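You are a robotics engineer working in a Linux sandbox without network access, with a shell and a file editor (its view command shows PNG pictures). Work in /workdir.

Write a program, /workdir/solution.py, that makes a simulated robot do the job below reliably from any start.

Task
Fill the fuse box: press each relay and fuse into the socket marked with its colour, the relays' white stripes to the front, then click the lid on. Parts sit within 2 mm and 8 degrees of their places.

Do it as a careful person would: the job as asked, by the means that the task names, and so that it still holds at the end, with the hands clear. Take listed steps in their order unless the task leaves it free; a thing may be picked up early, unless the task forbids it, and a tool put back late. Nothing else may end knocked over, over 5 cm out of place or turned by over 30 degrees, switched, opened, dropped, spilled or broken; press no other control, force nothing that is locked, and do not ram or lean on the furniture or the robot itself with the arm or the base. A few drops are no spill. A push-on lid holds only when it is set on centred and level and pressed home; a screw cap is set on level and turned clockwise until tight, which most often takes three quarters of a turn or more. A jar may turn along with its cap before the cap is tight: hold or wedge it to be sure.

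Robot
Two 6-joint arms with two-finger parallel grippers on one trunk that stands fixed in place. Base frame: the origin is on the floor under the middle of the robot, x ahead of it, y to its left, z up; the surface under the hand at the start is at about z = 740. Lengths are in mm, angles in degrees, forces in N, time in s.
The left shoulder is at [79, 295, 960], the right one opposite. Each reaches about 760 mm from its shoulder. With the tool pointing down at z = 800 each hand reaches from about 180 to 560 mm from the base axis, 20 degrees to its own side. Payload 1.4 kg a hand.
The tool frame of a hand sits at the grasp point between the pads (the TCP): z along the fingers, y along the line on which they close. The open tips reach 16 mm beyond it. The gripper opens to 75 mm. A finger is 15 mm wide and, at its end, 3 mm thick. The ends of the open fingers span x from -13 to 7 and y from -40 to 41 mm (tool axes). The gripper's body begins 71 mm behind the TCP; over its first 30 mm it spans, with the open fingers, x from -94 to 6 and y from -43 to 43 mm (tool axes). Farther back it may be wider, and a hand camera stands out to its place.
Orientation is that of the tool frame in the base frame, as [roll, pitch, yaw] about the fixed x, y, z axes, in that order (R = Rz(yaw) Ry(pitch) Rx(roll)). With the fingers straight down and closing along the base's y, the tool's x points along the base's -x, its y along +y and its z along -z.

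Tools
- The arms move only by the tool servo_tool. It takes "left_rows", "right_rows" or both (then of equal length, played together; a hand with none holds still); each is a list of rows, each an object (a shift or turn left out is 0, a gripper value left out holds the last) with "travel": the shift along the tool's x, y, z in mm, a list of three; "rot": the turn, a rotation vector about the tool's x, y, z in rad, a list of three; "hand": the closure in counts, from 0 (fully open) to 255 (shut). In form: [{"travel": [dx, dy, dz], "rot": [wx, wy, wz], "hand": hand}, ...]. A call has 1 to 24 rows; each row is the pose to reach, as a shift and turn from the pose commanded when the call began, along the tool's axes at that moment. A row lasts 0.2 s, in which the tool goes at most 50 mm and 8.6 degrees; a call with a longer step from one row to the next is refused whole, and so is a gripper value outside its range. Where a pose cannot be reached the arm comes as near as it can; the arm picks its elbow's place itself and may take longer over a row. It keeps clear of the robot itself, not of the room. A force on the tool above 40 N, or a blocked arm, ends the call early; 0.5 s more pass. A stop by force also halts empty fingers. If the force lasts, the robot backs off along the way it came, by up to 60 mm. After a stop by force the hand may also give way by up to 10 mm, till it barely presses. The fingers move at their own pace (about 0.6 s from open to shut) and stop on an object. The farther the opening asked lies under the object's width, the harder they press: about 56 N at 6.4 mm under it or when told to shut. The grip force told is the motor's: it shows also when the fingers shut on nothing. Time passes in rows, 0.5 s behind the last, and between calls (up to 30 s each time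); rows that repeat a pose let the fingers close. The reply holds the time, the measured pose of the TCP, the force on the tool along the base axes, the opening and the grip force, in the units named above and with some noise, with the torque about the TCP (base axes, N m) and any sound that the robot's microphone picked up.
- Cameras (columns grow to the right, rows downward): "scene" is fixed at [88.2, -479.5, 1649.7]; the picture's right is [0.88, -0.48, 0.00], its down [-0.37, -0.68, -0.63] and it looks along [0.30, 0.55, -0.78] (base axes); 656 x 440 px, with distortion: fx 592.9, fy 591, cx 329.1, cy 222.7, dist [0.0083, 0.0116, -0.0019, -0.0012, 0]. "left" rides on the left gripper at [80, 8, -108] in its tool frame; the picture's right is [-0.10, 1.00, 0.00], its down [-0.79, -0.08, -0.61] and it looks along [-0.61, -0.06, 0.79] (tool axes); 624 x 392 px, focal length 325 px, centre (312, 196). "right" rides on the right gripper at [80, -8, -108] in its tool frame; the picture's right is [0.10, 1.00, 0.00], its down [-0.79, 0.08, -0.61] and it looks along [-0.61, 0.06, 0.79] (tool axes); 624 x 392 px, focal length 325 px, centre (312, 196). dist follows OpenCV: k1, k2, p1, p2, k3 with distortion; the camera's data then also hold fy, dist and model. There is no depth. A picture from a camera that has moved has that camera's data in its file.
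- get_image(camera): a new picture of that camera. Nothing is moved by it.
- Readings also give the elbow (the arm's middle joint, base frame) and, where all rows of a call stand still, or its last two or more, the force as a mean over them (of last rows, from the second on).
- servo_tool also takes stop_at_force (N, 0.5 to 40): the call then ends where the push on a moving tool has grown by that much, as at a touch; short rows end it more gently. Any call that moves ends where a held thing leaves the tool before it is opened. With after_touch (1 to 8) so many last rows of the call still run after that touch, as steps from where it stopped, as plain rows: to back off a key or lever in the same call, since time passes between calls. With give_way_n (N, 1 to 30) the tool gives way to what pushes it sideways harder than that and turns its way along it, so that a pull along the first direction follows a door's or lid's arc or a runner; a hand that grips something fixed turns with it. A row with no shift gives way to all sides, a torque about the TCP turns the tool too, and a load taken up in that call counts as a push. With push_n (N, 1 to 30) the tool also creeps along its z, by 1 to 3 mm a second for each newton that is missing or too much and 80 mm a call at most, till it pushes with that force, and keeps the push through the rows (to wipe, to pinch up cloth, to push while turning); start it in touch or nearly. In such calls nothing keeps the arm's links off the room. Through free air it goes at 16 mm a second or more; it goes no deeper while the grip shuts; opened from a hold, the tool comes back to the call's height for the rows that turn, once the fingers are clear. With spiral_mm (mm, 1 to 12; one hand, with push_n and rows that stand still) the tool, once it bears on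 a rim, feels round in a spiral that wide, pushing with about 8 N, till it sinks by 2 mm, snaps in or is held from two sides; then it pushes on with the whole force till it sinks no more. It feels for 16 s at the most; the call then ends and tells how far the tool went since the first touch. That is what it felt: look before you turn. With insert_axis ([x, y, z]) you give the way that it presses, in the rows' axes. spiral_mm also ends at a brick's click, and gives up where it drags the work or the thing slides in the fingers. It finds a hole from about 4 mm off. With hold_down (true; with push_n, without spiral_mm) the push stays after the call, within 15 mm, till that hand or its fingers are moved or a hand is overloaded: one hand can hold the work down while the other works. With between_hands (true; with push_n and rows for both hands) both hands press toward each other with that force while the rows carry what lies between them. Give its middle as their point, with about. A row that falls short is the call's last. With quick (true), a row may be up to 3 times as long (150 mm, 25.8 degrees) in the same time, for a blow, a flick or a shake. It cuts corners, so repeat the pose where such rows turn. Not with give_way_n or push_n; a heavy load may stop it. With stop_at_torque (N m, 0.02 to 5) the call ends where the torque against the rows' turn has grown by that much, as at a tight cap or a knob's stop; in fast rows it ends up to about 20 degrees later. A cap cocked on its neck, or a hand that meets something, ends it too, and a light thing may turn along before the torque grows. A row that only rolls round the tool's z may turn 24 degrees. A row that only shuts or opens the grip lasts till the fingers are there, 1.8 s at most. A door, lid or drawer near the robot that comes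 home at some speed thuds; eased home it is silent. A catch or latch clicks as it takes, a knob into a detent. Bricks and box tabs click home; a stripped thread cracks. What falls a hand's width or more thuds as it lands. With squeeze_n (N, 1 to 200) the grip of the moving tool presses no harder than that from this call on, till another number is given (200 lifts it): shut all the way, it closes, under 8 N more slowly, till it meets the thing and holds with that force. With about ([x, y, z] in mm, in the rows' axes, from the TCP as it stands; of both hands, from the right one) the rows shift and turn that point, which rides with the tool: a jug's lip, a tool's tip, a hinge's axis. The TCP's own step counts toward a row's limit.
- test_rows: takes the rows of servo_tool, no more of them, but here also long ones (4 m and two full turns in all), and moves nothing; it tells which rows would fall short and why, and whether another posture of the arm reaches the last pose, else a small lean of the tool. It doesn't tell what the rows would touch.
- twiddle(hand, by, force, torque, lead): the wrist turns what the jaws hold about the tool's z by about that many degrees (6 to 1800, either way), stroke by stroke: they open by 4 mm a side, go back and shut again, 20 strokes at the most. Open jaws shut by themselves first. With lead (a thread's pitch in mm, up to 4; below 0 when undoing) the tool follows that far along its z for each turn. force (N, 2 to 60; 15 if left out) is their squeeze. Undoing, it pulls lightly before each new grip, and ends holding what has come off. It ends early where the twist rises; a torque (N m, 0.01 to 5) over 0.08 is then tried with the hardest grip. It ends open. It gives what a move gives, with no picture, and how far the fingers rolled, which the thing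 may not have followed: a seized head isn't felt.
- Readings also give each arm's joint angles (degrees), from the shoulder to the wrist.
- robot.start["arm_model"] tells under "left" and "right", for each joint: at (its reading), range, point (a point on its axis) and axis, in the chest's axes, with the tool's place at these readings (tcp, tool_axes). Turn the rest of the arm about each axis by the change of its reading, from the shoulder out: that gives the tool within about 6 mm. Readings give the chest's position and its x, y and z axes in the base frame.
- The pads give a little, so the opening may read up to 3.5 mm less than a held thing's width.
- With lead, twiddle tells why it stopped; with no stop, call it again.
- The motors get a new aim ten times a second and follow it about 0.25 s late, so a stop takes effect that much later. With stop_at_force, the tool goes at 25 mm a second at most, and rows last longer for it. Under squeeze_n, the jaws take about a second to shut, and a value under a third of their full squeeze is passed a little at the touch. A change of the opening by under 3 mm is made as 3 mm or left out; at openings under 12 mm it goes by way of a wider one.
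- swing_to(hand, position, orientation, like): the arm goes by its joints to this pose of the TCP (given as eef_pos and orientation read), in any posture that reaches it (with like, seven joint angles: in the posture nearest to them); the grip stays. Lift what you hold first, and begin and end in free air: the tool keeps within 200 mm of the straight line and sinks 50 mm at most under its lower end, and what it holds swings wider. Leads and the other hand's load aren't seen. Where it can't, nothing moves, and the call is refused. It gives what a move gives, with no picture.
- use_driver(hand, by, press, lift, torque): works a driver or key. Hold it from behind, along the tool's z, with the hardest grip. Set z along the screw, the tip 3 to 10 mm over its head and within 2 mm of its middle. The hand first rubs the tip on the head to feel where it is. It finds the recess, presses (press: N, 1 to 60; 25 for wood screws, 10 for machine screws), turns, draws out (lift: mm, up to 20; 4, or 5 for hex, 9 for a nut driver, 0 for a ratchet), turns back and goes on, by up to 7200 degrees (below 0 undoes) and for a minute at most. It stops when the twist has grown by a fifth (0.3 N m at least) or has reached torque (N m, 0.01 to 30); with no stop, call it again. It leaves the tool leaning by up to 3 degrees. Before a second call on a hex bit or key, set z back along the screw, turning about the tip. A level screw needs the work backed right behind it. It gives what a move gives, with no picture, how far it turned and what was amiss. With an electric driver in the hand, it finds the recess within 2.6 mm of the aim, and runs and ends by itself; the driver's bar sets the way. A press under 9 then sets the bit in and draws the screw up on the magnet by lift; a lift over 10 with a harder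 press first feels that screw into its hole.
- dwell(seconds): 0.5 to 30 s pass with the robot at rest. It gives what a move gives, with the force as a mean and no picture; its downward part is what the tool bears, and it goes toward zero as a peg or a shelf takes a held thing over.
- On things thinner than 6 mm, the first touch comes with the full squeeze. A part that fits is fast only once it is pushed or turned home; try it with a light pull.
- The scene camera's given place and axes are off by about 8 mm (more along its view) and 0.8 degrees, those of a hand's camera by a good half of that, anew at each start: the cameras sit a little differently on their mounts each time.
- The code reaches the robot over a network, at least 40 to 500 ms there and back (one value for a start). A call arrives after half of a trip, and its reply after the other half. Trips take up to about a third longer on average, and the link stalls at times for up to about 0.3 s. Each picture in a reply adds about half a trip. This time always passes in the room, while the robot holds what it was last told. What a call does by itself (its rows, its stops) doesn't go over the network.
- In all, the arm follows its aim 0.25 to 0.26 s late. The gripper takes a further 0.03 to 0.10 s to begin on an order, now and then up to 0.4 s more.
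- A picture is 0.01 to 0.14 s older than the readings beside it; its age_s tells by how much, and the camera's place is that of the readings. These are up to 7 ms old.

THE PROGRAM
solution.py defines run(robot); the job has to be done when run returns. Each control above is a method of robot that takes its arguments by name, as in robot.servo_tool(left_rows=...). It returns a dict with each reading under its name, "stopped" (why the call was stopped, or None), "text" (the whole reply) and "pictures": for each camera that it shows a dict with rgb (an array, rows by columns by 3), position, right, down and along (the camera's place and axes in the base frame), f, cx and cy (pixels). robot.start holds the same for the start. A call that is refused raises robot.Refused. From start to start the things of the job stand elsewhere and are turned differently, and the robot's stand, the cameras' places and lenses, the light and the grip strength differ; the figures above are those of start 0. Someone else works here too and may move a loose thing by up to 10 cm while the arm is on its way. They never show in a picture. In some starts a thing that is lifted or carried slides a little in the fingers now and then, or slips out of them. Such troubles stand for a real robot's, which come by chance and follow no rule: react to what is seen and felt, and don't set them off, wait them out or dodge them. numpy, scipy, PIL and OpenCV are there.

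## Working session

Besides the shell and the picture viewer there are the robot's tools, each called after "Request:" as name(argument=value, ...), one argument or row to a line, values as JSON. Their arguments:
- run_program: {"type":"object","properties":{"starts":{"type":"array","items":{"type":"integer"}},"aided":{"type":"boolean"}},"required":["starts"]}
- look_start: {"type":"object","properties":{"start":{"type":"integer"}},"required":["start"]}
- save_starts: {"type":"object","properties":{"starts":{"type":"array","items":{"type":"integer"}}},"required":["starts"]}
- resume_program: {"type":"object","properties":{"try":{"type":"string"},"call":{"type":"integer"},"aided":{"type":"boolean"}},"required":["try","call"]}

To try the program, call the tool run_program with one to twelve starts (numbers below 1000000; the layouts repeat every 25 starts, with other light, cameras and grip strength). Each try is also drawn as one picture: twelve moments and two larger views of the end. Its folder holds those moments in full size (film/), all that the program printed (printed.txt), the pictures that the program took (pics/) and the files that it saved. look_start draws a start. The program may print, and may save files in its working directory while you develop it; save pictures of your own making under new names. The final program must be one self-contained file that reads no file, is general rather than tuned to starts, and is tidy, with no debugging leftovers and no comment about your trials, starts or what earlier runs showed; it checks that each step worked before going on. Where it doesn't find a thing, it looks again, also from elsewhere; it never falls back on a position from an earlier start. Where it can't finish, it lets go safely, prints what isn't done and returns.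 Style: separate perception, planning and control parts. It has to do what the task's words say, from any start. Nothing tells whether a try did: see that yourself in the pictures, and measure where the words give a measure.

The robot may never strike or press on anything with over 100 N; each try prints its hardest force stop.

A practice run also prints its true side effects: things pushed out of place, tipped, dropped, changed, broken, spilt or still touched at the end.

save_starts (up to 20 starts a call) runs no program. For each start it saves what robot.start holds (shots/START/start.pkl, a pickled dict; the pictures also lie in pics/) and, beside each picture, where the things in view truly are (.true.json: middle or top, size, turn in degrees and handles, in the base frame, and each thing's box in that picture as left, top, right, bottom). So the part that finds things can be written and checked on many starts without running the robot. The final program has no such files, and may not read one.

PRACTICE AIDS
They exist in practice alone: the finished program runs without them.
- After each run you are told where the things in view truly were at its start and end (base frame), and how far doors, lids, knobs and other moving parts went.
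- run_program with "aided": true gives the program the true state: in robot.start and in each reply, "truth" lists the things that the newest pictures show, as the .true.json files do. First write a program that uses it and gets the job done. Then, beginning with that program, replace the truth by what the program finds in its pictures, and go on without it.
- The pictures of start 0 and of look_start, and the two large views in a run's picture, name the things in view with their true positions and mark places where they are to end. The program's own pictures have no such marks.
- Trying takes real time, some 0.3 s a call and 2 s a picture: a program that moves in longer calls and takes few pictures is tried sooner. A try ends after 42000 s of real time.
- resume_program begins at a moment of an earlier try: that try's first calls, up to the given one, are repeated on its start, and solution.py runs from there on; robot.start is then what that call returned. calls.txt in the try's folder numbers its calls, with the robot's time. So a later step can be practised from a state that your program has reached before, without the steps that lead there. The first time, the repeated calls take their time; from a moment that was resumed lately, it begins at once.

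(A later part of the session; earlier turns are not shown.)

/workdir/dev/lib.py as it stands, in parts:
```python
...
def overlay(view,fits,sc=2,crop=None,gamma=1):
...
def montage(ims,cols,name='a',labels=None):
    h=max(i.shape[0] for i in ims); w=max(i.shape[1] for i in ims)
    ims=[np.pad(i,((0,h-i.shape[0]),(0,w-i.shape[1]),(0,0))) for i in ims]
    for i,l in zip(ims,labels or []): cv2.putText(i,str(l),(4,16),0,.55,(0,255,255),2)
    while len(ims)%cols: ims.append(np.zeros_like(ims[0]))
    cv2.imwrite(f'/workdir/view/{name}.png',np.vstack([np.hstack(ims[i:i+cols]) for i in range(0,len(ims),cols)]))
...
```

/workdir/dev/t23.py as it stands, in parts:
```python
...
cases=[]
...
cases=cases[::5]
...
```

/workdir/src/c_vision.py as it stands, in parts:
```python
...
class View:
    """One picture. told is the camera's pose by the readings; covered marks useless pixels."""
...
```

```bash
cd /workdir && cat src/p_skills.py src/y_run.py; cat dev/mk.sh dev/dbg.py dev/lib.py
```

```text
# ======================================================================================
# Control: the steps of the job
# ======================================================================================

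ENTRY_TILT = 8.0
ENTRY_OFFSETS = (2.5, 2.5, 4.5, 0.5, 2.5, 6.5, -1.5, 3.5, 1.5, 8.5, -3.5, 2.5)


class Setback(Exception):
    """A step didn't work."""


def clicked(reply):
    return any(word in str(reply.get("heard")) for word in ("snap", "click"))


class Worker:
    def __init__(self, robot):
        self.arms = [Arm(robot, "left"), Arm(robot, "right")]
        self.box, self.holders, self.lid = make_box(), [make_holder(Relay), make_holder(Fuse)], make_lid()

    def arm_near(self, place):
        return self.arms[int(place[1, 3] < 0)]

    def travel(self, arm, goal, gap=None, height=TRAVEL_Z):
        """Rise, cross over everything and come down to the goal, with the other hand out of the way."""
        for other in self.arms:
            if other is not arm and abs(other.goal[1, 3] - goal[1, 3]) < 330:
                self.park(other)
        start = arm.goal
        if np.linalg.norm((goal - start)[:2, 3]) < 12:
            return arm.move(goal, gap=gap)
        return arm.move(at_height(start, max(start[2, 3], height)), at_height(goal, max(goal[2, 3], height)), goal, gap=gap)

    def park(self, arm):
        rest = hand_pose((330, 360 if arm.side == "left" else -360, 930), 0, 10)
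        arm.move(at_height(arm.goal, max(arm.goal[2, 3], TRAVEL_Z)), rest)

    def find(self, thing, arms=None, read=None):
        """Look for a thing from one place after another, till it is found and read has all it needs."""
        first = self.arm_near(thing.latest)
        for arm in arms or sorted(self.arms, key=lambda arm: arm is not first):
            found, targets = None, search_targets(arm, thing.pose(arm)[:3, 3])
            while targets:
                target = targets.pop(0)
                tool = viewpoint(arm, target)
                if tool is None:
                    continue
                self.travel(arm, tool)
                view = arm.look()
                fit = thing.sight(arm, view, span=160 + np.linalg.norm(target - thing.pose(arm)[:3, 3]))
                if fit and (read is None or read(thing, view, fit)):
                    return
                if fit and not found:
                    found, targets = fit, search_targets(arm, thing.pose(arm)[:3, 3])
        raise Setback(f"the {thing.name} wasn't found")

    def survey(self):
        for arm in self.arms:
            self.find(self.box, [arm], read_labels if arm is self.arms[-1] else None)
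        for holder in self.holders:
            self.find(holder, read=read_slots)

    # Taking hold

    def take(self, arm, thing, local, grasp, width):
        """Close in on something that sits in a thing, looking twice on the way, and grip it; gives its grip."""
        thing.attend(arm)
        for height in (60, 26):
            before = thing.pose(arm) @ local @ grasp
            self.travel(arm, shifted(before, Z * height), gap=min(width + 16, FULL_GAP))
            if not thing.sight(arm, arm.look()):
                self.find(thing, [arm])
            arm.trim()
            if np.linalg.norm((thing.pose(arm) @ local @ grasp - before)[:3, 3]) > height / 2.5:
                raise Setback(f"the {thing.name} has moved")
        goal = thing.pose(arm) @ local @ grasp
        arm.move(goal, pace=12)
        grip = inverse(arm.tool) @ thing.pose(arm) @ local
        if arm.tool[2, 3] - goal[2, 3] < 6:
            arm.grip(0)
            if abs(arm.gap - width + 1) < 3:
                return grip
        self.let_go(arm, width)
        raise Setback(f"the fingers missed at the {thing.name}")

    def let_go(self, arm, width, height=45):
        arm.grip(min(width + 15, FULL_GAP))
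        arm.move(shifted(arm.goal, Z * height), pace=14)

    def watch(self, arm, load):
        """A picture with the load found and masked in it."""
        if arm.gap < load.width - 4:
            raise Setback("it slipped out of the fingers")
        view = arm.look()
        load.track(arm, view)
        return view

    def line_up(self, arm, load):
        """See the load and the box in one picture, so that the next move sets one right to the other."""
        if not self.box.sight(arm, self.watch(arm, load), span=40):
            raise Setback("the fuse box doesn't show")
        arm.trim()

    def held_in_box(self, arm, load):
        """The load's pose in the box's frame, while it bears on the box."""
        fit = self.box.fit(arm, self.watch(arm, load), span=0)
        return inverse(fit.seen) @ inverse(arm.mount) @ load.grip if fit else None

    def press(self, arm, home):
        """Push straight down, harder and harder, till it clicks; then ease off."""
        for depth in range(12, 48, 5):
            reply = arm.move(shifted(home, -Z * depth), pace=4, settle=0)
            if clicked(reply) or reply["stopped"] or arm.force[2] > 33:
                break
        eased = arm.move(home, pace=8, settle=0)
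        return clicked(reply) or clicked(eased)

    # Relays and fuses

    def enter(self, arm, load, socket):
        """Set the front pins down behind their holes, then draw them in while the part comes upright."""
        toe = pose((-0.4 * socket.kind.length, 0, -socket.kind.pins))

        def tool(depth, back=0.0, tilt=0.0):
            place = socket.pose(arm, 0) @ pose(toe[:3, 3] * X + (back, 0, -depth), turn_about(-Y * tilt))
            return load.tool_for(place @ inverse(toe))

        self.box.attend(arm)
        self.travel(arm, tool(-26, 0, ENTRY_TILT))
        self.line_up(arm, load)
        for back in ENTRY_OFFSETS:
            arm.move(tool(-20, back, ENTRY_TILT), tool(-8, back, ENTRY_TILT), pace=8)
            self.line_up(arm, load)
            down = [tool(depth, back, ENTRY_TILT) for depth in (-6, -4, -2, 0, 1, 1.5)]
            draw = [tool(2, back - 9 * share, ENTRY_TILT) for share in (0.2, 0.4, 0.6, 0.8, 1, 1)]
            right = [tool(2.5 + 2.5 * share, back - 9 + 5 * share ** 2, ENTRY_TILT - (ENTRY_TILT + 1) * share)
                     for share in (0.2, 0.4, 0.6, 0.8, 1, 1)]
            arm.play(down + draw + right + [tool(6, back - 2.5)] * 2)
            place = self.held_in_box(arm, load)
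            if place is not None and place[2, 3] < 9.8:
                return tool(socket.kind.pins, back - 2.5)
            arm.move(tool(-4, back - 2.5), pace=5, settle=0)
        raise Setback(f"the part doesn't go into {socket}")

    def check_seat(self, arm, socket):
        """Measure how far the part in a socket stands above home."""
        view = arm.look()
        fit = self.box.sight(arm, view, span=40, without=socket)
        if not fit:
            return
        pieces = socket.kind.pieces(socket.holds)
        fits = [Fit(view, pieces, fit.seen @ socket.local(rise), (0.6, 0.6, 2, 1.5, 1.5, 1.5), reaches=(5, 3, 2))
                for rise in (0, 4, LOOSE_RISE)]
        part = best_of(fits)
        if part.support > 0.55:
            rise = (inverse(fit.seen) @ part.seen)[2, 3]
            socket.rise = rise if rise > 2 else 0.0

    def carry(self, carry):
        arm, source, socket = carry.arm, carry.source, carry.socket
        kind, colour = source.kind, source.holds
        grip = self.take(arm, source.thing, source.local(), grasp_of(kind, carry.lean), kind.width)
        load = Load(kind.pieces(colour), kind.width, grip)
        if source is socket:
            home = load.tool_for(socket.pose(arm, 0))
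        else:
            source.holds, source.rise = None, 0.0
            arm.move(shifted(arm.goal, Z * 22), pace=9, settle=0)
            home = self.enter(arm, load, socket)
            socket.holds, socket.rise = colour, LOOSE_RISE
        if colour == socket.label and self.press(arm, home):
            socket.rise = 0.0
        self.let_go(arm, kind.width)
        self.check_seat(arm, socket)

    # The lid

    def close_lid(self):
        self.find(self.lid)
        seat = pose((-0.5, 0, LID_ON))
        height = self.box.latest[2, 3] + Relay.height + LID_HEIGHT + 35
        options = [(choose_lean(arm, [self.lid.pose(arm), self.box.pose(arm) @ seat], lid_grasp, (26, 30, 34, 38, 42, 46), height), arm)
                   for arm in self.arms]
        (lean, _), arm = max(options, key=lambda option: option[0][1])
        load = Load(lid_pieces(), HANDLE[1], self.take(arm, self.lid, np.eye(4), lid_grasp(lean), HANDLE[1]))

        def tool(above):
            return load.tool_for(shifted(self.box.pose(arm) @ seat, Z * above))

        rim = LID_HEIGHT - LID_ON
        arm.move(shifted(arm.goal, Z * 20), pace=9, settle=0)
        self.box.attend(arm)
        self.travel(arm, tool(rim + 36), height=height)
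        self.line_up(arm, load)
        arm.move(tool(rim + 8), pace=10)
        self.line_up(arm, load)
        arm.move(tool(0), pace=3)
        print(self.held_in_box(arm, load))
        done = self.press(arm, tool(0))
        print(self.held_in_box(arm, load))
        self.let_go(arm, HANDLE[1])
        arm.look()
        return done


LID_ON = 32.0


def run(robot):
    worker = Worker(robot)
    worker.survey()
    setbacks = 0
    while setbacks < 6:
        carry = plan_next(worker.arms, worker.box, worker.holders)
        if carry is None:
            break
        try:
            worker.carry(carry)
        except Setback as setback:
            print(setback)
            setbacks += 1
    worker.close_lid()
    for arm in worker.arms:
        worker.park(arm)
#!/bin/bash
cd /workdir; cat src/[a-y]_*.py "$@" > solution.py; python -m py_compile solution.py


# ---- dev instrumentation
import pickle, time, traceback
np.set_printoptions(suppress=True,precision=2,linewidth=200)
LOG=[]; RB=[None]
class Rec:
    def __init__(s,robot): s.r=robot; s.start=robot.start; s.Refused=robot.Refused; s.last=robot.start; s.truth=robot.start.get('truth'); s.n=0
    def __getattr__(s,name):
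        def call(**kw):
            r=getattr(s.r,name)(**kw); s.n+=1
            q=r
            if name=='get_image':
                q=dict(r); q['pictures']={c:{**p,'rgb':cv2.imencode('.png',p['rgb'])[1]} for c,p in r['pictures'].items()}
            LOG.append(dict(name=name,kw=kw,r=q,last=s.last,n=s.n))
            if name=='get_image': s.truth=r.get('truth')
            elif name!='test_rows':
                s.last=r
                x=[l for l in r['text'].split('\n') if not l.startswith(('left_','right_','chest','time_s','left joints','right joints','stops so'))]
                if x: say('REPLY',x)
            return r
        return call
def P6(T): return np.r_[T[:3,3],turn_vector(T)]
def say(*a): print(f'[{RB[0].n} {RB[0].last["time_s"]:.0f}s]',*a,flush=True)
def hook(owner,name,after=None,before=None):
    isdict=isinstance(owner,dict); old=owner[name] if isdict else getattr(owner,name)
    def new(*a,**k):
        if before: before(*a,**k)
        r=old(*a,**k)
        if after: after(r,*a,**k)
        return r
    if isdict: owner[name]=new
    else: setattr(owner,name,new)
def mark(**k):
    if LOG: LOG[-1].setdefault('marks',[]).append(k)
def _sight(f,t,arm,view,**k):
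    say('  see',t.name,arm.side,*((P6(t.latest),'sup %.2f'%f.support,f.count,'sag',arm.sag[:2]) if f else ('NONE',)))
    mark(what='sight',name=t.name,seen=f and f.seen,mount=arm.mount,camera=arm.camera,gap=arm.gap,seats=[(s.holds,s.rise) for s in t.seats])
hook(Thing,'sight',_sight)
def _track(f,l,arm,view):
    say('  held',P6(inverse(l.first)@l.grip),'sup %.2f'%f.support,f.count)
    mark(what='track',first=l.first,grip=l.grip,mount=arm.mount,colour=l.pieces[0].colour,width=l.width)
hook(Load,'track',_track)
hook(Arm,'calibrate',lambda r,a,v: say('  mount',a.side,P6(inverse(a.told_mount)@inverse(a.mount_fits[-1].seen))[:3],'%.2f'%a.mount_fits[-1].support))
hook(Worker,'survey',lambda r,w: say('SURVEY',[s.label for s in w.box.seats],[[s.holds for s in h.seats] for h in w.holders]))
hook(Worker,'carry',before=lambda w,c: say('CARRY',c.arm.side,c.source.holds,'from',c.source.thing.name,c.source.place,'to',c.socket,'lean',c.lean,'room %.0f'%c.room))
hook(Worker,'held_in_box',lambda r,w,a,l: say('  inbox',None if r is None else P6(r),'F',a.force,'lead',(a.aim-a.read)[:3,3]))
hook(Worker,'take',lambda r,w,a,t,lo,g,*x,**k: say('  took',P6(g@r),'gap',a.gap))
hook(Worker,'press',lambda r,w,a,h: say('  pressed',r,[(e['n'],e['r'][a.side+'_ft_force'][2]) for e in LOG[-8:] if e['name']=='servo_tool']))
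hook(Worker,'check_seat',lambda r,w,a,s: say('  seat',s,s.holds,'rise %.1f'%s.rise))
_run=run
def run(robot):
    RB[0]=Rec(robot); t0=time.process_time()
    try: _run(RB[0])
    finally:
        say('END cpu %.0f'%(time.process_time()-t0),'pictures',sum(e['name']=='get_image' for e in LOG))
        pickle.dump(LOG,open('log.pkl','wb'))
import glob, pickle, json, sys, time, os
for _f in sorted(glob.glob('/workdir/src/[a-y]_*.py')): exec(compile(open(_f).read(),_f,'exec'))
np.set_printoptions(suppress=True,precision=2,linewidth=200)
def start(s): return pickle.load(open(f'/workdir/shots/{s}/start.pkl','rb'))
def truth(s):
    d={}
    for c in ['scene','left','right']:
        for t in json.load(open(f'/workdir/shots/{s}/pics/000_{c}.true.json'))['things']: d[(t['name'],tuple(t['centre']))]=t
    return list(d.values())
def overlay(view,fits,sc=2,crop=None,gamma=1):
    im=(255*(np.clip(view.rgb,0,255)/255)**gamma).astype(np.uint8)[:,:,::-1].copy()
    im=cv2.resize(im,None,fx=sc,fy=sc,interpolation=cv2.INTER_CUBIC)
    cov=cv2.resize(view.covered,None,fx=sc,fy=sc,interpolation=cv2.INTER_NEAREST)
    cs,_=cv2.findContours(cov,cv2.RETR_LIST,cv2.CHAIN_APPROX_NONE); cv2.drawContours(im,cs,-1,(255,128,0),1)
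    for f in fits:
        if f is None or not f.count: continue
        px=view.pixels(apply(f.seen,f.edges.points))
        for p,ok in zip(px,f.found):
            cv2.circle(im,tuple(np.round(((p+.5)*sc-.5)*16).astype(int).tolist()),int(16*max(.7,sc/4)),(0,255,0) if ok else (0,0,255),-1,cv2.LINE_AA,4)
    if crop: im=im[crop[1]*sc:crop[3]*sc,crop[0]*sc:crop[2]*sc]
    return im
def montage(ims,cols,name='a',labels=None):
    h=max(i.shape[0] for i in ims); w=max(i.shape[1] for i in ims)
    ims=[np.pad(i,((0,h-i.shape[0]),(0,w-i.shape[1]),(0,0))) for i in ims]
    for i,l in zip(ims,labels or []): cv2.putText(i,str(l),(4,16),0,.55,(0,255,255),2)
    while len(ims)%cols: ims.append(np.zeros_like(ims[0]))
    cv2.imwrite(f'/workdir/view/{name}.png',np.vstack([np.hstack(ims[i:i+cols]) for i in range(0,len(ims),cols)]))
def readpose(r,side): return pose(r[side+'_eef_pos'],Rotation.from_euler('xyz',r[side+'_orientation'],degrees=True).as_matrix())
COL={Relay:['grey','grey','black','purple','black'],Fuse:['yellow','yellow','green','green','orange','orange','red','blue']}
def mounts(S):
    M={};B={}
    for side in ('left','right'):
        B[side]=colour_balance(S['pictures'][side])
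        v=View(S['pictures'][side],B[side]); nom=inverse(readpose(S,side))@v.told
        M[side]=inverse(fit_fingers(v,nom,75).seen)
    return M,B
def load_log(run):
    L=pickle.load(open(glob.glob(f'/workdir/runs/{run}*/log.pkl')[0],'rb'))
    for e in L:
        if e['name']=='get_image':
            for p in e['r']['pictures'].values():
                if p['rgb'].ndim<3: p['rgb']=cv2.imdecode(p['rgb'],1)
    return L
class FakeRobot:
    def __init__(s,S): s.start=S
def P6(T): return np.r_[T[:3,3],turn_vector(T)]
```

```bash
cd /workdir && ls runs runs/014* && head -150 runs/014*/printed.txt; cat dev/t23.py
```

```text
runs:
002_start1
004_start0
005_start0
006_start0
008_start0
009_start0
010_start0
011_start0
012_start0
013_start1
013_start2
014_start0

runs/014_start0:
calls.txt
film
film.png
log.pkl
pics
printed.txt
solution.py
[0 0s]   mount left [-0.38  1.48 -2.41] 0.93
[0 0s]   mount right [ 1.75  0.88 -3.17] 1.00
[2 3s]   mount left [-0.36  1.3  -2.22] 0.96
[2 3s]   see fuse box left [513.36 113.35 781.41   0.    -0.    -2.03] sup 0.99 542 sag [-0.12  3.56]
[5 13s]   mount right [ 1.75  0.83 -3.14] 0.97
[5 13s]   see fuse box right [515.48 121.42 780.49  -0.    -0.    -2.41] sup 0.98 561 sag [0.1  1.66]
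[8 20s]   mount right [ 1.73  0.76 -3.03] 1.00
[8 20s]   see fuse box right [510.95 118.62 783.12  -0.    -0.    -2.2 ] sup 0.99 642 sag [0.54 2.96]
[11 28s]   mount left [-0.34  1.46 -2.34] 0.96
[11 28s]   see relay holder left [442.91 430.63 761.6    0.    -0.    21.82] sup 0.89 454 sag [-0.38  3.19]
[13 32s]   mount left [-0.35  1.49 -2.48] 1.00
[13 32s]   see relay holder left [437.19 431.6  762.42   0.     0.    21.99] sup 0.98 481 sag [-0.97  3.35]
[15 35s]   mount right [ 1.74  0.88 -3.17] 1.00
[15 35s]   see fuse holder right [ 505.41 -178.49  760.36   -0.      0.     -1.24] sup 0.98 336 sag [1.67 1.1 ]
[17 39s]   see fuse holder right [ 502.26 -177.88  760.57    0.     -0.     -1.4 ] sup 0.97 420 sag [1.3  1.57]
[17 39s] SURVEY ['grey', 'black', 'purple', 'black', 'grey', 'yellow', 'yellow', 'blue', 'green', 'red', 'yellow', 'yellow', 'green'] [['grey', 'grey', 'black', 'purple', 'black'], ['yellow', 'yellow', 'green', 'green', 'yellow', 'orange', 'orange', 'blue']]
[17 39s] CARRY left grey from relay holder (-29, 58) to relay socket 5 (grey) lean 28 room 42
[19 42s]   see relay holder left [435.79 430.82 764.62   0.     0.    22.59] sup 0.96 622 sag [-1.75  3.78]
[21 44s]   see relay holder left [436.39 429.4  764.72   0.     0.    22.37] sup 0.92 627 sag [-1.88  3.77]
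[23 49s]   took [-0.7  -0.18  0.09  0.31  0.07 -0.29] gap 27.0
[27 58s]   held [ 1.43  0.23 -0.81  0.19 -1.68 -0.17] sup 0.96 103
[27 58s]   see fuse box left [512.54 114.49 782.53   0.    -0.    -1.15] sup 1.00 386 sag [-0.74  3.14]
[29 61s]   held [ 0.2   0.21 -0.38  0.18 -1.23 -0.14] sup 0.92 99
[29 61s]   see fuse box left [512.68 114.89 782.52  -0.     0.    -1.23] sup 1.00 529 sag [-0.65  3.16]
[31 67s]   held [ 0.49  0.2   0.12  0.14 -2.81  0.09] sup 0.95 104
[31 67s]   inbox [  31.37 -100.1     8.76    0.07   -1.33    0.51] F [-0.2 -0.7  4.9] lead [-0.87 -0.2  -1.15]
[33 72s] REPLY ['heard: snap']
[34 73s]   pressed True [(28, 2.3), (30, 4.9), (32, 17.9), (33, 19.4), (34, -0.1)]
[37 77s]   see fuse box left [515.01 114.62 781.93  -0.     0.    -1.3 ] sup 0.90 319 sag [-0.54  2.97]
[37 77s]   seat relay socket 5 (grey) grey rise 0.0
[37 77s] CARRY left black from relay holder (-29, -58) to relay socket 4 (black) lean 24 room 41
[39 82s]   see relay holder left [439.22 430.58 763.48  -0.    -0.    22.12] sup 0.97 505 sag [-1.15  3.26]
[41 84s]   see relay holder left [439.05 430.64 763.39   0.     0.    22.11] sup 0.91 548 sag [-1.21  3.38]
[43 88s]   took [ 0.53  0.31 -0.35 -0.16 -0.07 -0.14] gap 27.0
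[46 94s]   held [-0.25  0.2   0.48  0.28  0.39 -0.23] sup 0.98 108
[46 94s]   see fuse box left [511.88 115.15 782.24   0.    -0.    -1.32] sup 0.95 640 sag [-0.71  3.12]
[48 97s]   held [-0.23  0.21  0.48  0.24  0.33 -0.14] sup 0.96 106
[48 97s]   see fuse box left [511.59 115.67 781.98   0.    -0.    -1.23] sup 0.95 809 sag [-0.81  3.27]
[50 102s]   held [-0.35  0.3   0.76  0.34 -0.03 -0.22] sup 0.91 102
[50 102s]   inbox [ 31.57 -49.97   9.26   0.43  -0.54   0.09] F [ 0.7 -1.1  3.2] lead [-0.15  0.08 -2.25]
[52 107s] REPLY ['heard: snap']
[53 109s]   pressed True [(47, 1.4), (49, 3.2), (51, 19.2), (52, 19.0), (53, 1.3)]
[56 113s]   see fuse box left [512.28 116.38 782.94  -0.     0.    -1.46] sup 0.94 637 sag [-0.47  3.31]
[56 113s]   seat relay socket 4 (black) black rise 0.0
[56 113s] CARRY left purple from relay holder (29, 29) to relay socket 3 (purple) lean 20 room 40
[58 118s]   see relay holder left [436.89 431.26 763.97   0.     0.    22.09] sup 0.96 318 sag [-1.48  3.56]
[60 120s]   see relay holder left [435.24 431.74 764.02  -0.    -0.    22.29] sup 0.94 413 sag [-1.52  3.87]
[62 125s]   took [ 1.28  0.74  0.51 -0.08 -0.53 -0.16] gap 27.3
[65 131s]   held [-0.03  0.11  0.96  0.95  0.1  -0.18] sup 0.81 93
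[65 131s]   see fuse box left [510.02 115.3  781.14   0.    -0.    -1.53] sup 0.94 866 sag [-0.83  3.37]
[67 133s]   held [ 0.61 -0.09  0.14  0.68  0.85 -0.29] sup 0.83 96
[67 133s]   see fuse box left [510.65 116.18 781.44  -0.     0.    -1.39] sup 0.94 1097 sag [-0.79  3.36]
[69 139s]   held [ 0.4  -0.15  0.37  0.56  0.69 -0.4 ] sup 0.94 109
[69 139s]   inbox [31.91 -0.51  7.49 -0.36 -0.55  0.2 ] F [ 4.8 -3.   5. ] lead [-0.59  0.21 -0.57]
[71 144s] REPLY ['heard: snap']
[72 146s]   pressed True [(66, 1.4), (68, 5.0), (70, 19.0), (71, 20.2), (72, -1.1)]
[75 149s]   see fuse box left [510.41 116.56 781.68  -0.     0.    -1.63] sup 0.92 871 sag [-0.64  3.53]
[75 149s]   seat relay socket 3 (purple) purple rise 0.0
[75 149s] CARRY left black from relay holder (29, -29) to relay socket 2 (black) lean 20 room 45
[77 154s]   see relay holder left [438.84 433.06 763.4   -0.    -0.    22.16] sup 0.95 215 sag [-1.23  3.19]
[79 156s]   see relay holder left [437.92 434.32 763.59  -0.    -0.    22.18] sup 0.95 285 sag [-1.08  3.35]
[81 160s]   took [-1.42  0.02 -1.31  0.14  0.05 -0.04] gap 27.0
[84 166s]   held [ 0.55  0.19  1.19  0.21 -0.25 -0.22] sup 1.00 113
[84 166s]   see fuse box left [509.08 116.35 780.83   0.    -0.    -1.47] sup 0.91 795 sag [-0.95  3.42]
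[86 169s]   held [ 0.45  0.16  1.19  0.13 -0.12 -0.2 ] sup 0.96 108
[86 169s]   see fuse box left [509.5  116.61 780.65   0.     0.    -1.33] sup 0.94 937 sag [-1.02  3.35]
[88 174s]   held [ 0.33  0.28  1.35  0.31 -0.31 -0.29] sup 0.88 100
[88 174s]   inbox [31.4  50.08  8.06  0.15 -0.42  0.37] F [ 4.7 -0.9  4.5] lead [-0.08  0.49 -1.13]
[90 179s] REPLY ['heard: snap']
[91 181s]   pressed True [(85, 0.7), (87, 4.5), (89, 20.6), (90, 22.7), (91, -0.1)]
[94 185s]   see fuse box left [508.51 116.99 781.26  -0.     0.    -1.62] sup 0.91 802 sag [-0.79  3.7 ]
[94 185s]   seat relay socket 2 (black) black rise 0.0
[94 185s] CARRY left grey from relay holder (-29, 0) to relay socket 1 (grey) lean 20 room 48
[96 189s]   see relay holder left [438.17 430.29 763.19   0.     0.    22.06] sup 0.97 336 sag [-1.34  3.35]
[98 191s]   see relay holder left [438.23 430.34 763.13   0.     0.    22.04] sup 0.94 362 sag [-1.35  3.35]
[100 195s]   took [ 0.56 -0.1   0.82 -0.05 -0.12 -0.04] gap 27.0
[103 201s]   held [-0.18  0.22  0.22  0.26 -1.14 -0.11] sup 0.98 110
[103 201s]   see fuse box left [508.51 117.02 780.07   0.     0.    -1.57] sup 0.94 762 sag [-1.03  3.39]
[105 203s]   held [ 0.74  0.1  -0.21  0.08 -1.53 -0.06] sup 0.96 110
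[105 203s]   see fuse box left [508.12 117.2  780.05  -0.    -0.    -1.6 ] sup 0.93 748 sag [-0.97  3.46]
[107 209s]   held [ 0.94 -0.01 -0.35  0.03 -1.58  0.25] sup 0.85 100
[107 209s]   inbox [ 31.15 101.65  11.13   0.89   0.23   0.17] F [ 0.1 -0.3  8.3] lead [ 0.33 -0.6  -3.82]
[110 214s]   held [ 0.09  0.19  0.09  0.21 -1.21 -0.23] sup 0.96 107
[110 214s]   see fuse box left [507.64 115.51 780.13  -0.    -0.    -1.85] sup 0.94 765 sag [-0.94  3.38]
[112 219s]   held [ 0.75  0.04 -0.2  -0.06 -1.55  0.02] sup 0.90 104
[112 219s]   inbox [31.53 99.88  7.98  0.42 -0.46 -0.04] F [ 3.8 -1.2  5.6] lead [ 0.31 -1.1  -1.43]
[114 224s] REPLY ['heard: snap']
[115 226s]   pressed True [(108, -2.0), (109, 1.1), (111, 5.6), (113, 19.6), (114, 21.2), (115, -0.4)]
[118 230s]   see fuse box left [507.27 117.21 780.5   -0.    -0.    -1.86] sup 0.92 741 sag [-0.7   3.65]
[118 230s]   seat relay socket 1 (grey) grey rise 0.0
[118 230s] CARRY left yellow from fuse holder (-29, 69) to fuse socket 1 (yellow) lean 36 room 42
[121 236s]   see fuse holder left [ 495.62 -189.43  768.36   -0.      0.     -0.41] sup 0.80 405 sag [-0.38  3.13]
[124 242s]   see fuse holder left [ 494.62 -190.85  768.37   -0.      0.     -0.51] sup 0.85 419 sag [-0.34  3.24]
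[126 247s]   took [-1.62  0.78 -0.87 -0.05  0.25 -0.25] gap 7.8
[129 253s]   held [ 1.95 -0.55 -4.35 -0.19 14.05 -1.03] sup 0.89 31
[129 253s]   see fuse box left [509.15 113.61 782.63   0.     0.    -1.14] sup 0.92 925 sag [-1.14  3.06]
[131 256s]   held [ 0.43 -0.05 -0.26 -0.59  1.57  0.18] sup 0.97 34
[131 256s]   see fuse box left [507.9  114.69 782.09   0.     0.    -0.83] sup 0.90 767 sag [-1.6   3.08]
[131 256s] END cpu 14 pictures 43
Traceback (most recent call last):
  File "solution.py", line 1250, in run
    try: _run(RB[0])
         ~~~~^^^^^^^
  File "solution.py", line 1190, in run
    worker.carry(carry)
    ~~~~~~~~~~~~^^^^^^^
  File "solution.py", line 1225, in new
    r=old(*a,**k)
  File "solution.py", line 1141, in carry
    home = self.enter(arm, load, socket)
  File "solution.py", line 1110, in enter
    arm.play(down + draw + right + [tool(6, back - 2.5)] * 2)
    ~~~~~~~~^^^^^^^^^^^^^^^^^^^^^^^^^^^^^^^^^^^^^^^^^^^^^^^^^
  File "solution.py", line 947, in play
    self.take(self.robot.servo_tool(**{self.side + "_rows": rows}, **options))
              ~~~~~~~~~~~~~~~~~~~~~^^^^^^^^^^^^^^^^^^^^^^^^^^^^^^^^^^^^^^^^^^
  File "solution.py", line 1207, in call
    r=getattr(s.r,name)(**kw); s.n+=1
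Refused: row 1 steps farther than a row can; nothing moved
exec(open('/workdir/dev/lib.py').read())
S=start(0); M,B=mounts(S)
cases=[]
for run,lean,col,rng in (('012',22,'orange',(12,125)),('011',24,'green',(12,58))):
    for e in pickle.load(open(glob.glob(f'runs/{run}*/log.pkl')[0],'rb')):
        if e['name']=='get_image' and rng[0]<=e['n']<=rng[1] and 'right' in e['r']['pictures'] and 6<e['last']['right_finger_gap']<9:
            cases.append((e,'right',Fuse,col,inverse(hand_pose((0,0,20),0,lean)),M['right']))
cases=cases[::5]
for e in load_log('014'):
    for m in e.get('marks',[]):
        if m['what']=='track': cases.append((e,list(e['r']['pictures'])[0],Fuse if m['width']==9 else Relay,m['colour'],m['first'],m['mount']))
class A: pass
rng=np.random.default_rng(0); ims=[]
for e,side,kind,col,G,mount in cases:
    v=View(e['r']['pictures'][side],B[side]); a=A(); a.mount=mount; a.gap=kind.width-1
    l=Load(kind.pieces(col,True),kind.width,G); t0=time.time(); f=l.track(a,v); t0=time.time()-t0; ref=l.grip; bad=[]
    if kind is Fuse and len(ims)<8: cover_hand(v,mount,10,pads=False); ims.append(overlay(v,[f],4,(270,70,350,200))[::-1,::-1].copy())
    for k in range(8):
        d=rng.uniform(-1,1,3)*(6,6,12); l=Load(kind.pieces(col,True),kind.width,ref@pose((d[0],0,d[1]+15),turn_about(Y*d[2]))@pose((0,0,-15))); g=l.track(a,v)
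        toe=pose((-12,0,-12)); err=P6(inverse(ref@toe)@l.grip@toe)[[0,2,4]]
        if np.abs(err[:2]).max()>1.5: bad.append((err.round(1).tolist(),round(float(g.support),2)))
    print(e['n'],kind.name,col,P6(inverse(G)@ref),'%.2f'%f.support,f.count,'%.2fs'%t0,np.sqrt(np.diag(np.linalg.inv(f.information)))[[0,2,4]],len(bad),bad[:2])
montage(ims,8)
```

View /workdir/start0/pics/000_scene.png

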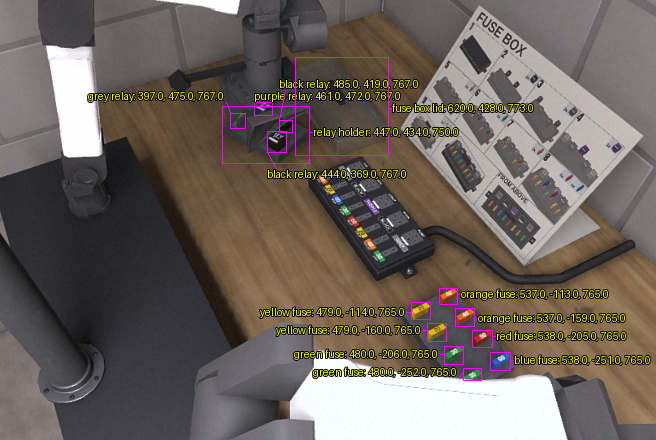

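```bash
cd /workdir && python dev/t23.py 2>&1 | tail -50
```

```text
12 fuse orange [ 1.22 -0.16  0.63  0.06 -2.57 -0.17] 1.00 56 0.01s [0.84 0.6  0.61] 8 [([6.0, -3.8, -6.9], 0.85), ([-8.4, 6.4, 8.5], 0.9)]
22 fuse orange [ 0.81 -0.27  0.6  -0.22  0.03 -0.05] 0.96 52 0.01s [0.82 0.53 0.57] 7 [([-3.6, -1.9, 31.8], 0.86), ([3.1, -2.0, -2.6], 0.93)]
33 fuse orange [ 0.64 -0.28  0.83 -0.2  -0.22 -0.08] 0.96 52 0.01s [0.8  0.52 0.56] 6 [([-7.3, 5.2, 6.5], 0.83), ([-0.3, 1.8, -5.5], 0.84)]
44 fuse orange [ 0.91 -0.2   0.51 -0.19  0.22  0.1 ] 0.98 55 0.01s [0.83 0.53 0.58] 7 [([-3.0, 3.1, 6.5], 0.85), ([-5.1, 4.1, 7.6], 0.84)]
55 fuse orange [ 0.73 -0.27  0.64 -0.29  0.23 -0.03] 0.98 56 0.01s [0.82 0.53 0.59] 8 [([-4.1, -0.2, 21.5], 0.91), ([3.7, -2.3, -2.9], 0.95)]
66 fuse orange [ 0.78 -0.28  0.65 -0.3   0.2  -0.01] 0.98 54 0.01s [0.82 0.53 0.57] 8 [([-4.5, -0.0, 22.0], 0.89), ([2.8, -1.9, -2.2], 0.95)]
77 fuse orange [ 3.25  0.03 -4.44 -0.45 16.5  -0.3 ] 0.93 52 0.06s [1.04 0.48 1.07] 3 [([1.3, -1.7, 9.0], 0.85), ([-4.6, -0.7, 0.1], 0.8)]
88 fuse orange [ 1.47 -0.22  0.9  -0.23  0.39  0.06] 0.91 50 0.01s [0.99 0.58 0.58] 8 [([5.4, -2.9, 0.3], 0.82), ([2.7, -1.6, -0.5], 0.89)]
99 fuse orange [ 3.55  0.06 -5.59 -0.47 19.18 -0.39] 0.89 49 0.06s [1.08 0.41 0.97] 1 [([-2.8, 0.7, 1.8], 0.87)]
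110 fuse orange [ 3.28 -0.22 -0.21 -0.08  1.78 -0.47] 0.91 50 0.07s [0.95 0.57 0.64] 4 [([-2.2, 1.3, 0.7], 0.9), ([-4.9, -0.3, 22.4], 0.86)]
121 fuse orange [ 8.56 -0.02 -3.08 -0.15  0.47 -0.81] 0.87 52 0.06s [1.24 0.68 0.73] 8 [([-7.0, 3.9, 2.1], 0.91), ([-6.6, 3.7, 1.8], 0.91)]
18 fuse green [ 0.42 -0.21  0.05 -0.1  -0.14  0.09] 0.89 50 0.01s [0.81 0.5  0.55] 4 [([-5.6, 1.1, 20.8], 0.88), ([-5.7, 1.1, 20.9], 0.84)]
31 fuse green [ 0.75 -0.21 -0.12 -0.17 -0.28  0.27] 0.88 50 0.01s [0.81 0.51 0.6 ] 5 [([1.9, -1.1, -2.1], 0.86), ([-7.1, 2.3, 21.8], 0.92)]
43 fuse green [ 0.44 -0.19  0.06  0.02  0.    0.07] 0.89 49 0.01s [0.81 0.5  0.55] 5 [([-2.1, 1.3, 0.0], 0.87), ([3.8, -2.3, -2.6], 0.82)]
56 fuse green [ 0.78 -0.23 -0.15 -0.23 -0.25  0.33] 0.89 51 0.01s [0.82 0.51 0.6 ] 7 [([6.3, -1.3, -7.4], 0.82), ([7.6, -4.3, -2.7], 0.79)]
27 relay grey [ 1.43  0.23 -0.81  0.19 -1.68 -0.17] 0.96 103 0.01s [0.5  0.28 0.39] 2 [([-2.2, 1.0, 0.6], 0.9), ([2.8, -1.5, -0.4], 0.94)]
29 relay grey [ 0.2   0.21 -0.38  0.18 -1.23 -0.14] 0.92 99 0.01s [0.52 0.26 0.35] 2 [([1.5, -0.7, -0.4], 0.93), ([1.5, -0.7, -0.2], 0.94)]
31 relay grey [ 0.49  0.2   0.12  0.14 -2.81  0.09] 0.95 104 0.01s [0.4  0.24 0.32] 0 []
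46 relay black [-0.25  0.2   0.48  0.28  0.39 -0.23] 0.98 108 0.01s [0.36 0.23 0.33] 0 []
48 relay black [-0.23  0.21  0.48  0.24  0.33 -0.14] 0.96 106 0.01s [0.39 0.24 0.34] 1 [([-2.8, 1.3, 0.8], 0.93)]
50 relay black [-0.35  0.3   0.76  0.34 -0.03 -0.22] 0.91 102 0.01s [0.47 0.27 0.36] 0 []
65 relay purple [-0.03  0.11  0.96  0.95  0.1  -0.18] 0.81 93 0.07s [0.42 0.41 0.48] 0 []
67 relay purple [ 0.61 -0.09  0.14  0.68  0.85 -0.29] 0.83 96 0.01s [0.41 0.36 0.44] 0 []
69 relay purple [ 0.4  -0.15  0.37  0.56  0.69 -0.4 ] 0.94 109 0.01s [0.38 0.27 0.34] 0 []
84 relay black [ 0.55  0.19  1.19  0.21 -0.25 -0.22] 1.00 113 0.01s [0.34 0.25 0.33] 0 []
86 relay black [ 0.45  0.16  1.19  0.13 -0.12 -0.2 ] 0.96 108 0.01s [0.35 0.26 0.33] 0 []
88 relay black [ 0.33  0.28  1.35  0.31 -0.31 -0.29] 0.88 100 0.01s [0.46 0.3  0.35] 0 []
103 relay grey [-0.18  0.22  0.22  0.26 -1.14 -0.11] 0.98 110 0.01s [0.35 0.26 0.31] 0 []
105 relay grey [ 0.74  0.1  -0.21  0.08 -1.53 -0.06] 0.96 110 0.01s [0.38 0.28 0.33] 0 []
107 relay grey [ 0.94 -0.01 -0.35  0.03 -1.58  0.25] 0.85 100 0.01s [0.42 0.31 0.33] 0 []
110 relay grey [ 0.09  0.19  0.09  0.21 -1.21 -0.23] 0.96 107 0.01s [0.43 0.29 0.33] 1 [([2.5, -1.7, -0.5], 0.9)]
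112 relay grey [ 0.75  0.04 -0.2  -0.06 -1.55  0.02] 0.90 104 0.01s [0.39 0.29 0.32] 2 [([2.4, -1.6, -0.6], 0.82), ([1.4, -1.6, 1.3], 0.85)]
129 fuse yellow [ 1.21 -0.28 -0.68 -0.59  0.46 -0.77] 0.87 53 0.01s [1.03 0.38 0.55] 3 [([0.2, -3.1, 19.4], 0.79), ([1.8, -0.7, -0.5], 0.81)]
131 fuse yellow [ 0.71 -0.09 -0.51 -0.77  0.33  0.06] 0.93 52 0.01s [1.14 0.4  0.53] 8 [([-1.6, 2.5, -7.1], 0.89), ([-1.9, 2.7, -7.1], 0.92)]
```

View /workdir/view/a.png

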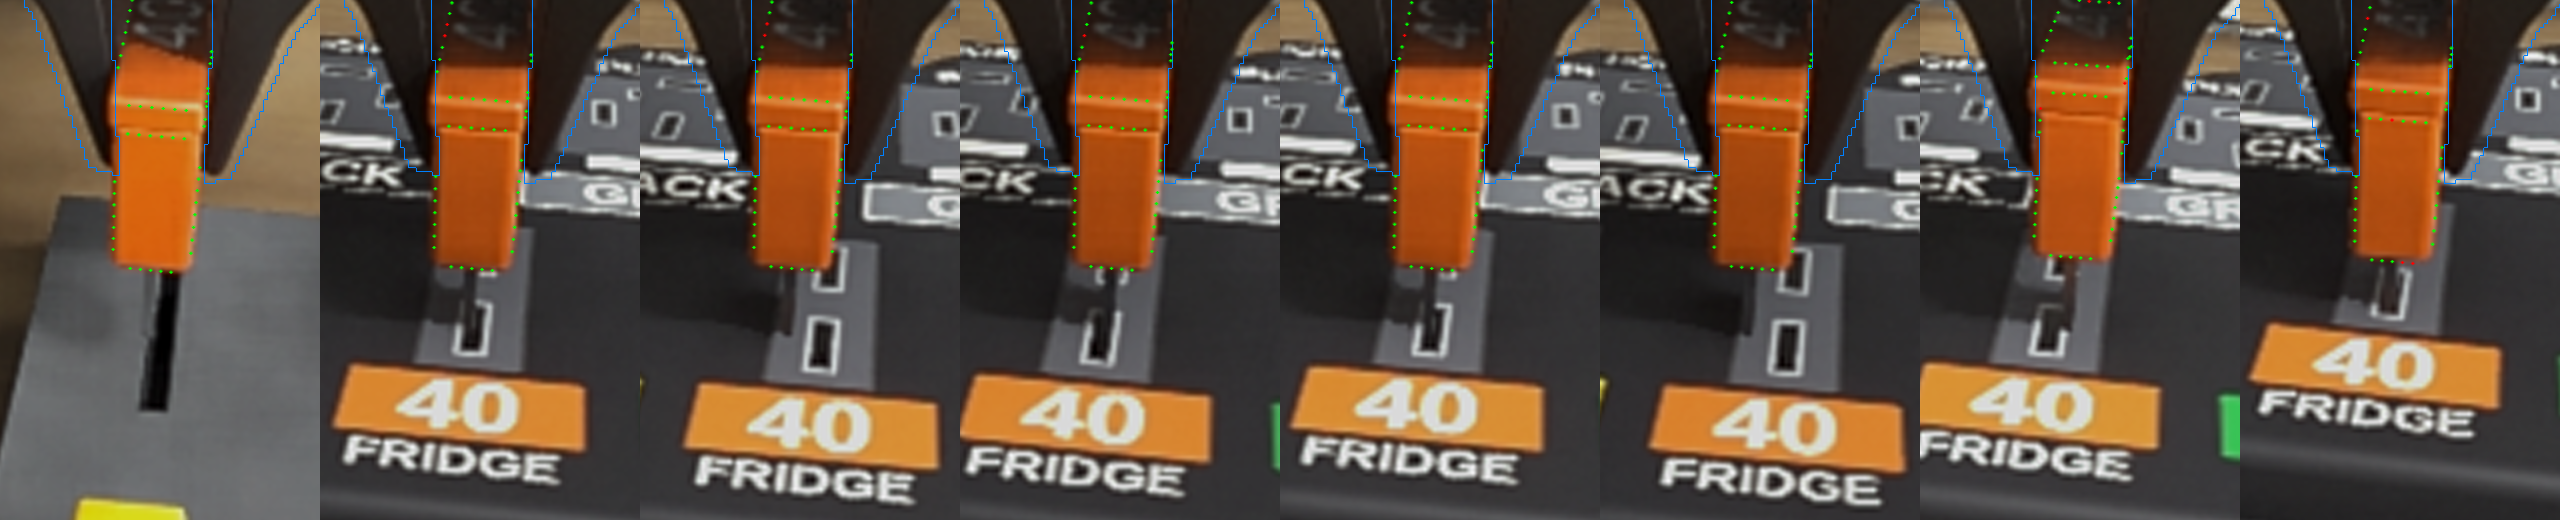

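```bash
cd /workdir && cat > dev/t24.py <<'EOF'
exec(open('/workdir/dev/t23.py').read().split('class A')[0])
ims=[]
for e,side,kind,col,G,mount in [cases[i] for i in (0,3,10,11,13,-2,-1)]:
    v=View(e['r']['pictures'][side],B[side])
    cx=310 if side=='right' else 314
    ims.append(overlay(v,[],4,(cx-35,70,cx+35,290),gamma=.5)[::-1,::-1].copy())
montage(ims,7)
EOF
python dev/t24.py
```

```text
(no output)
```

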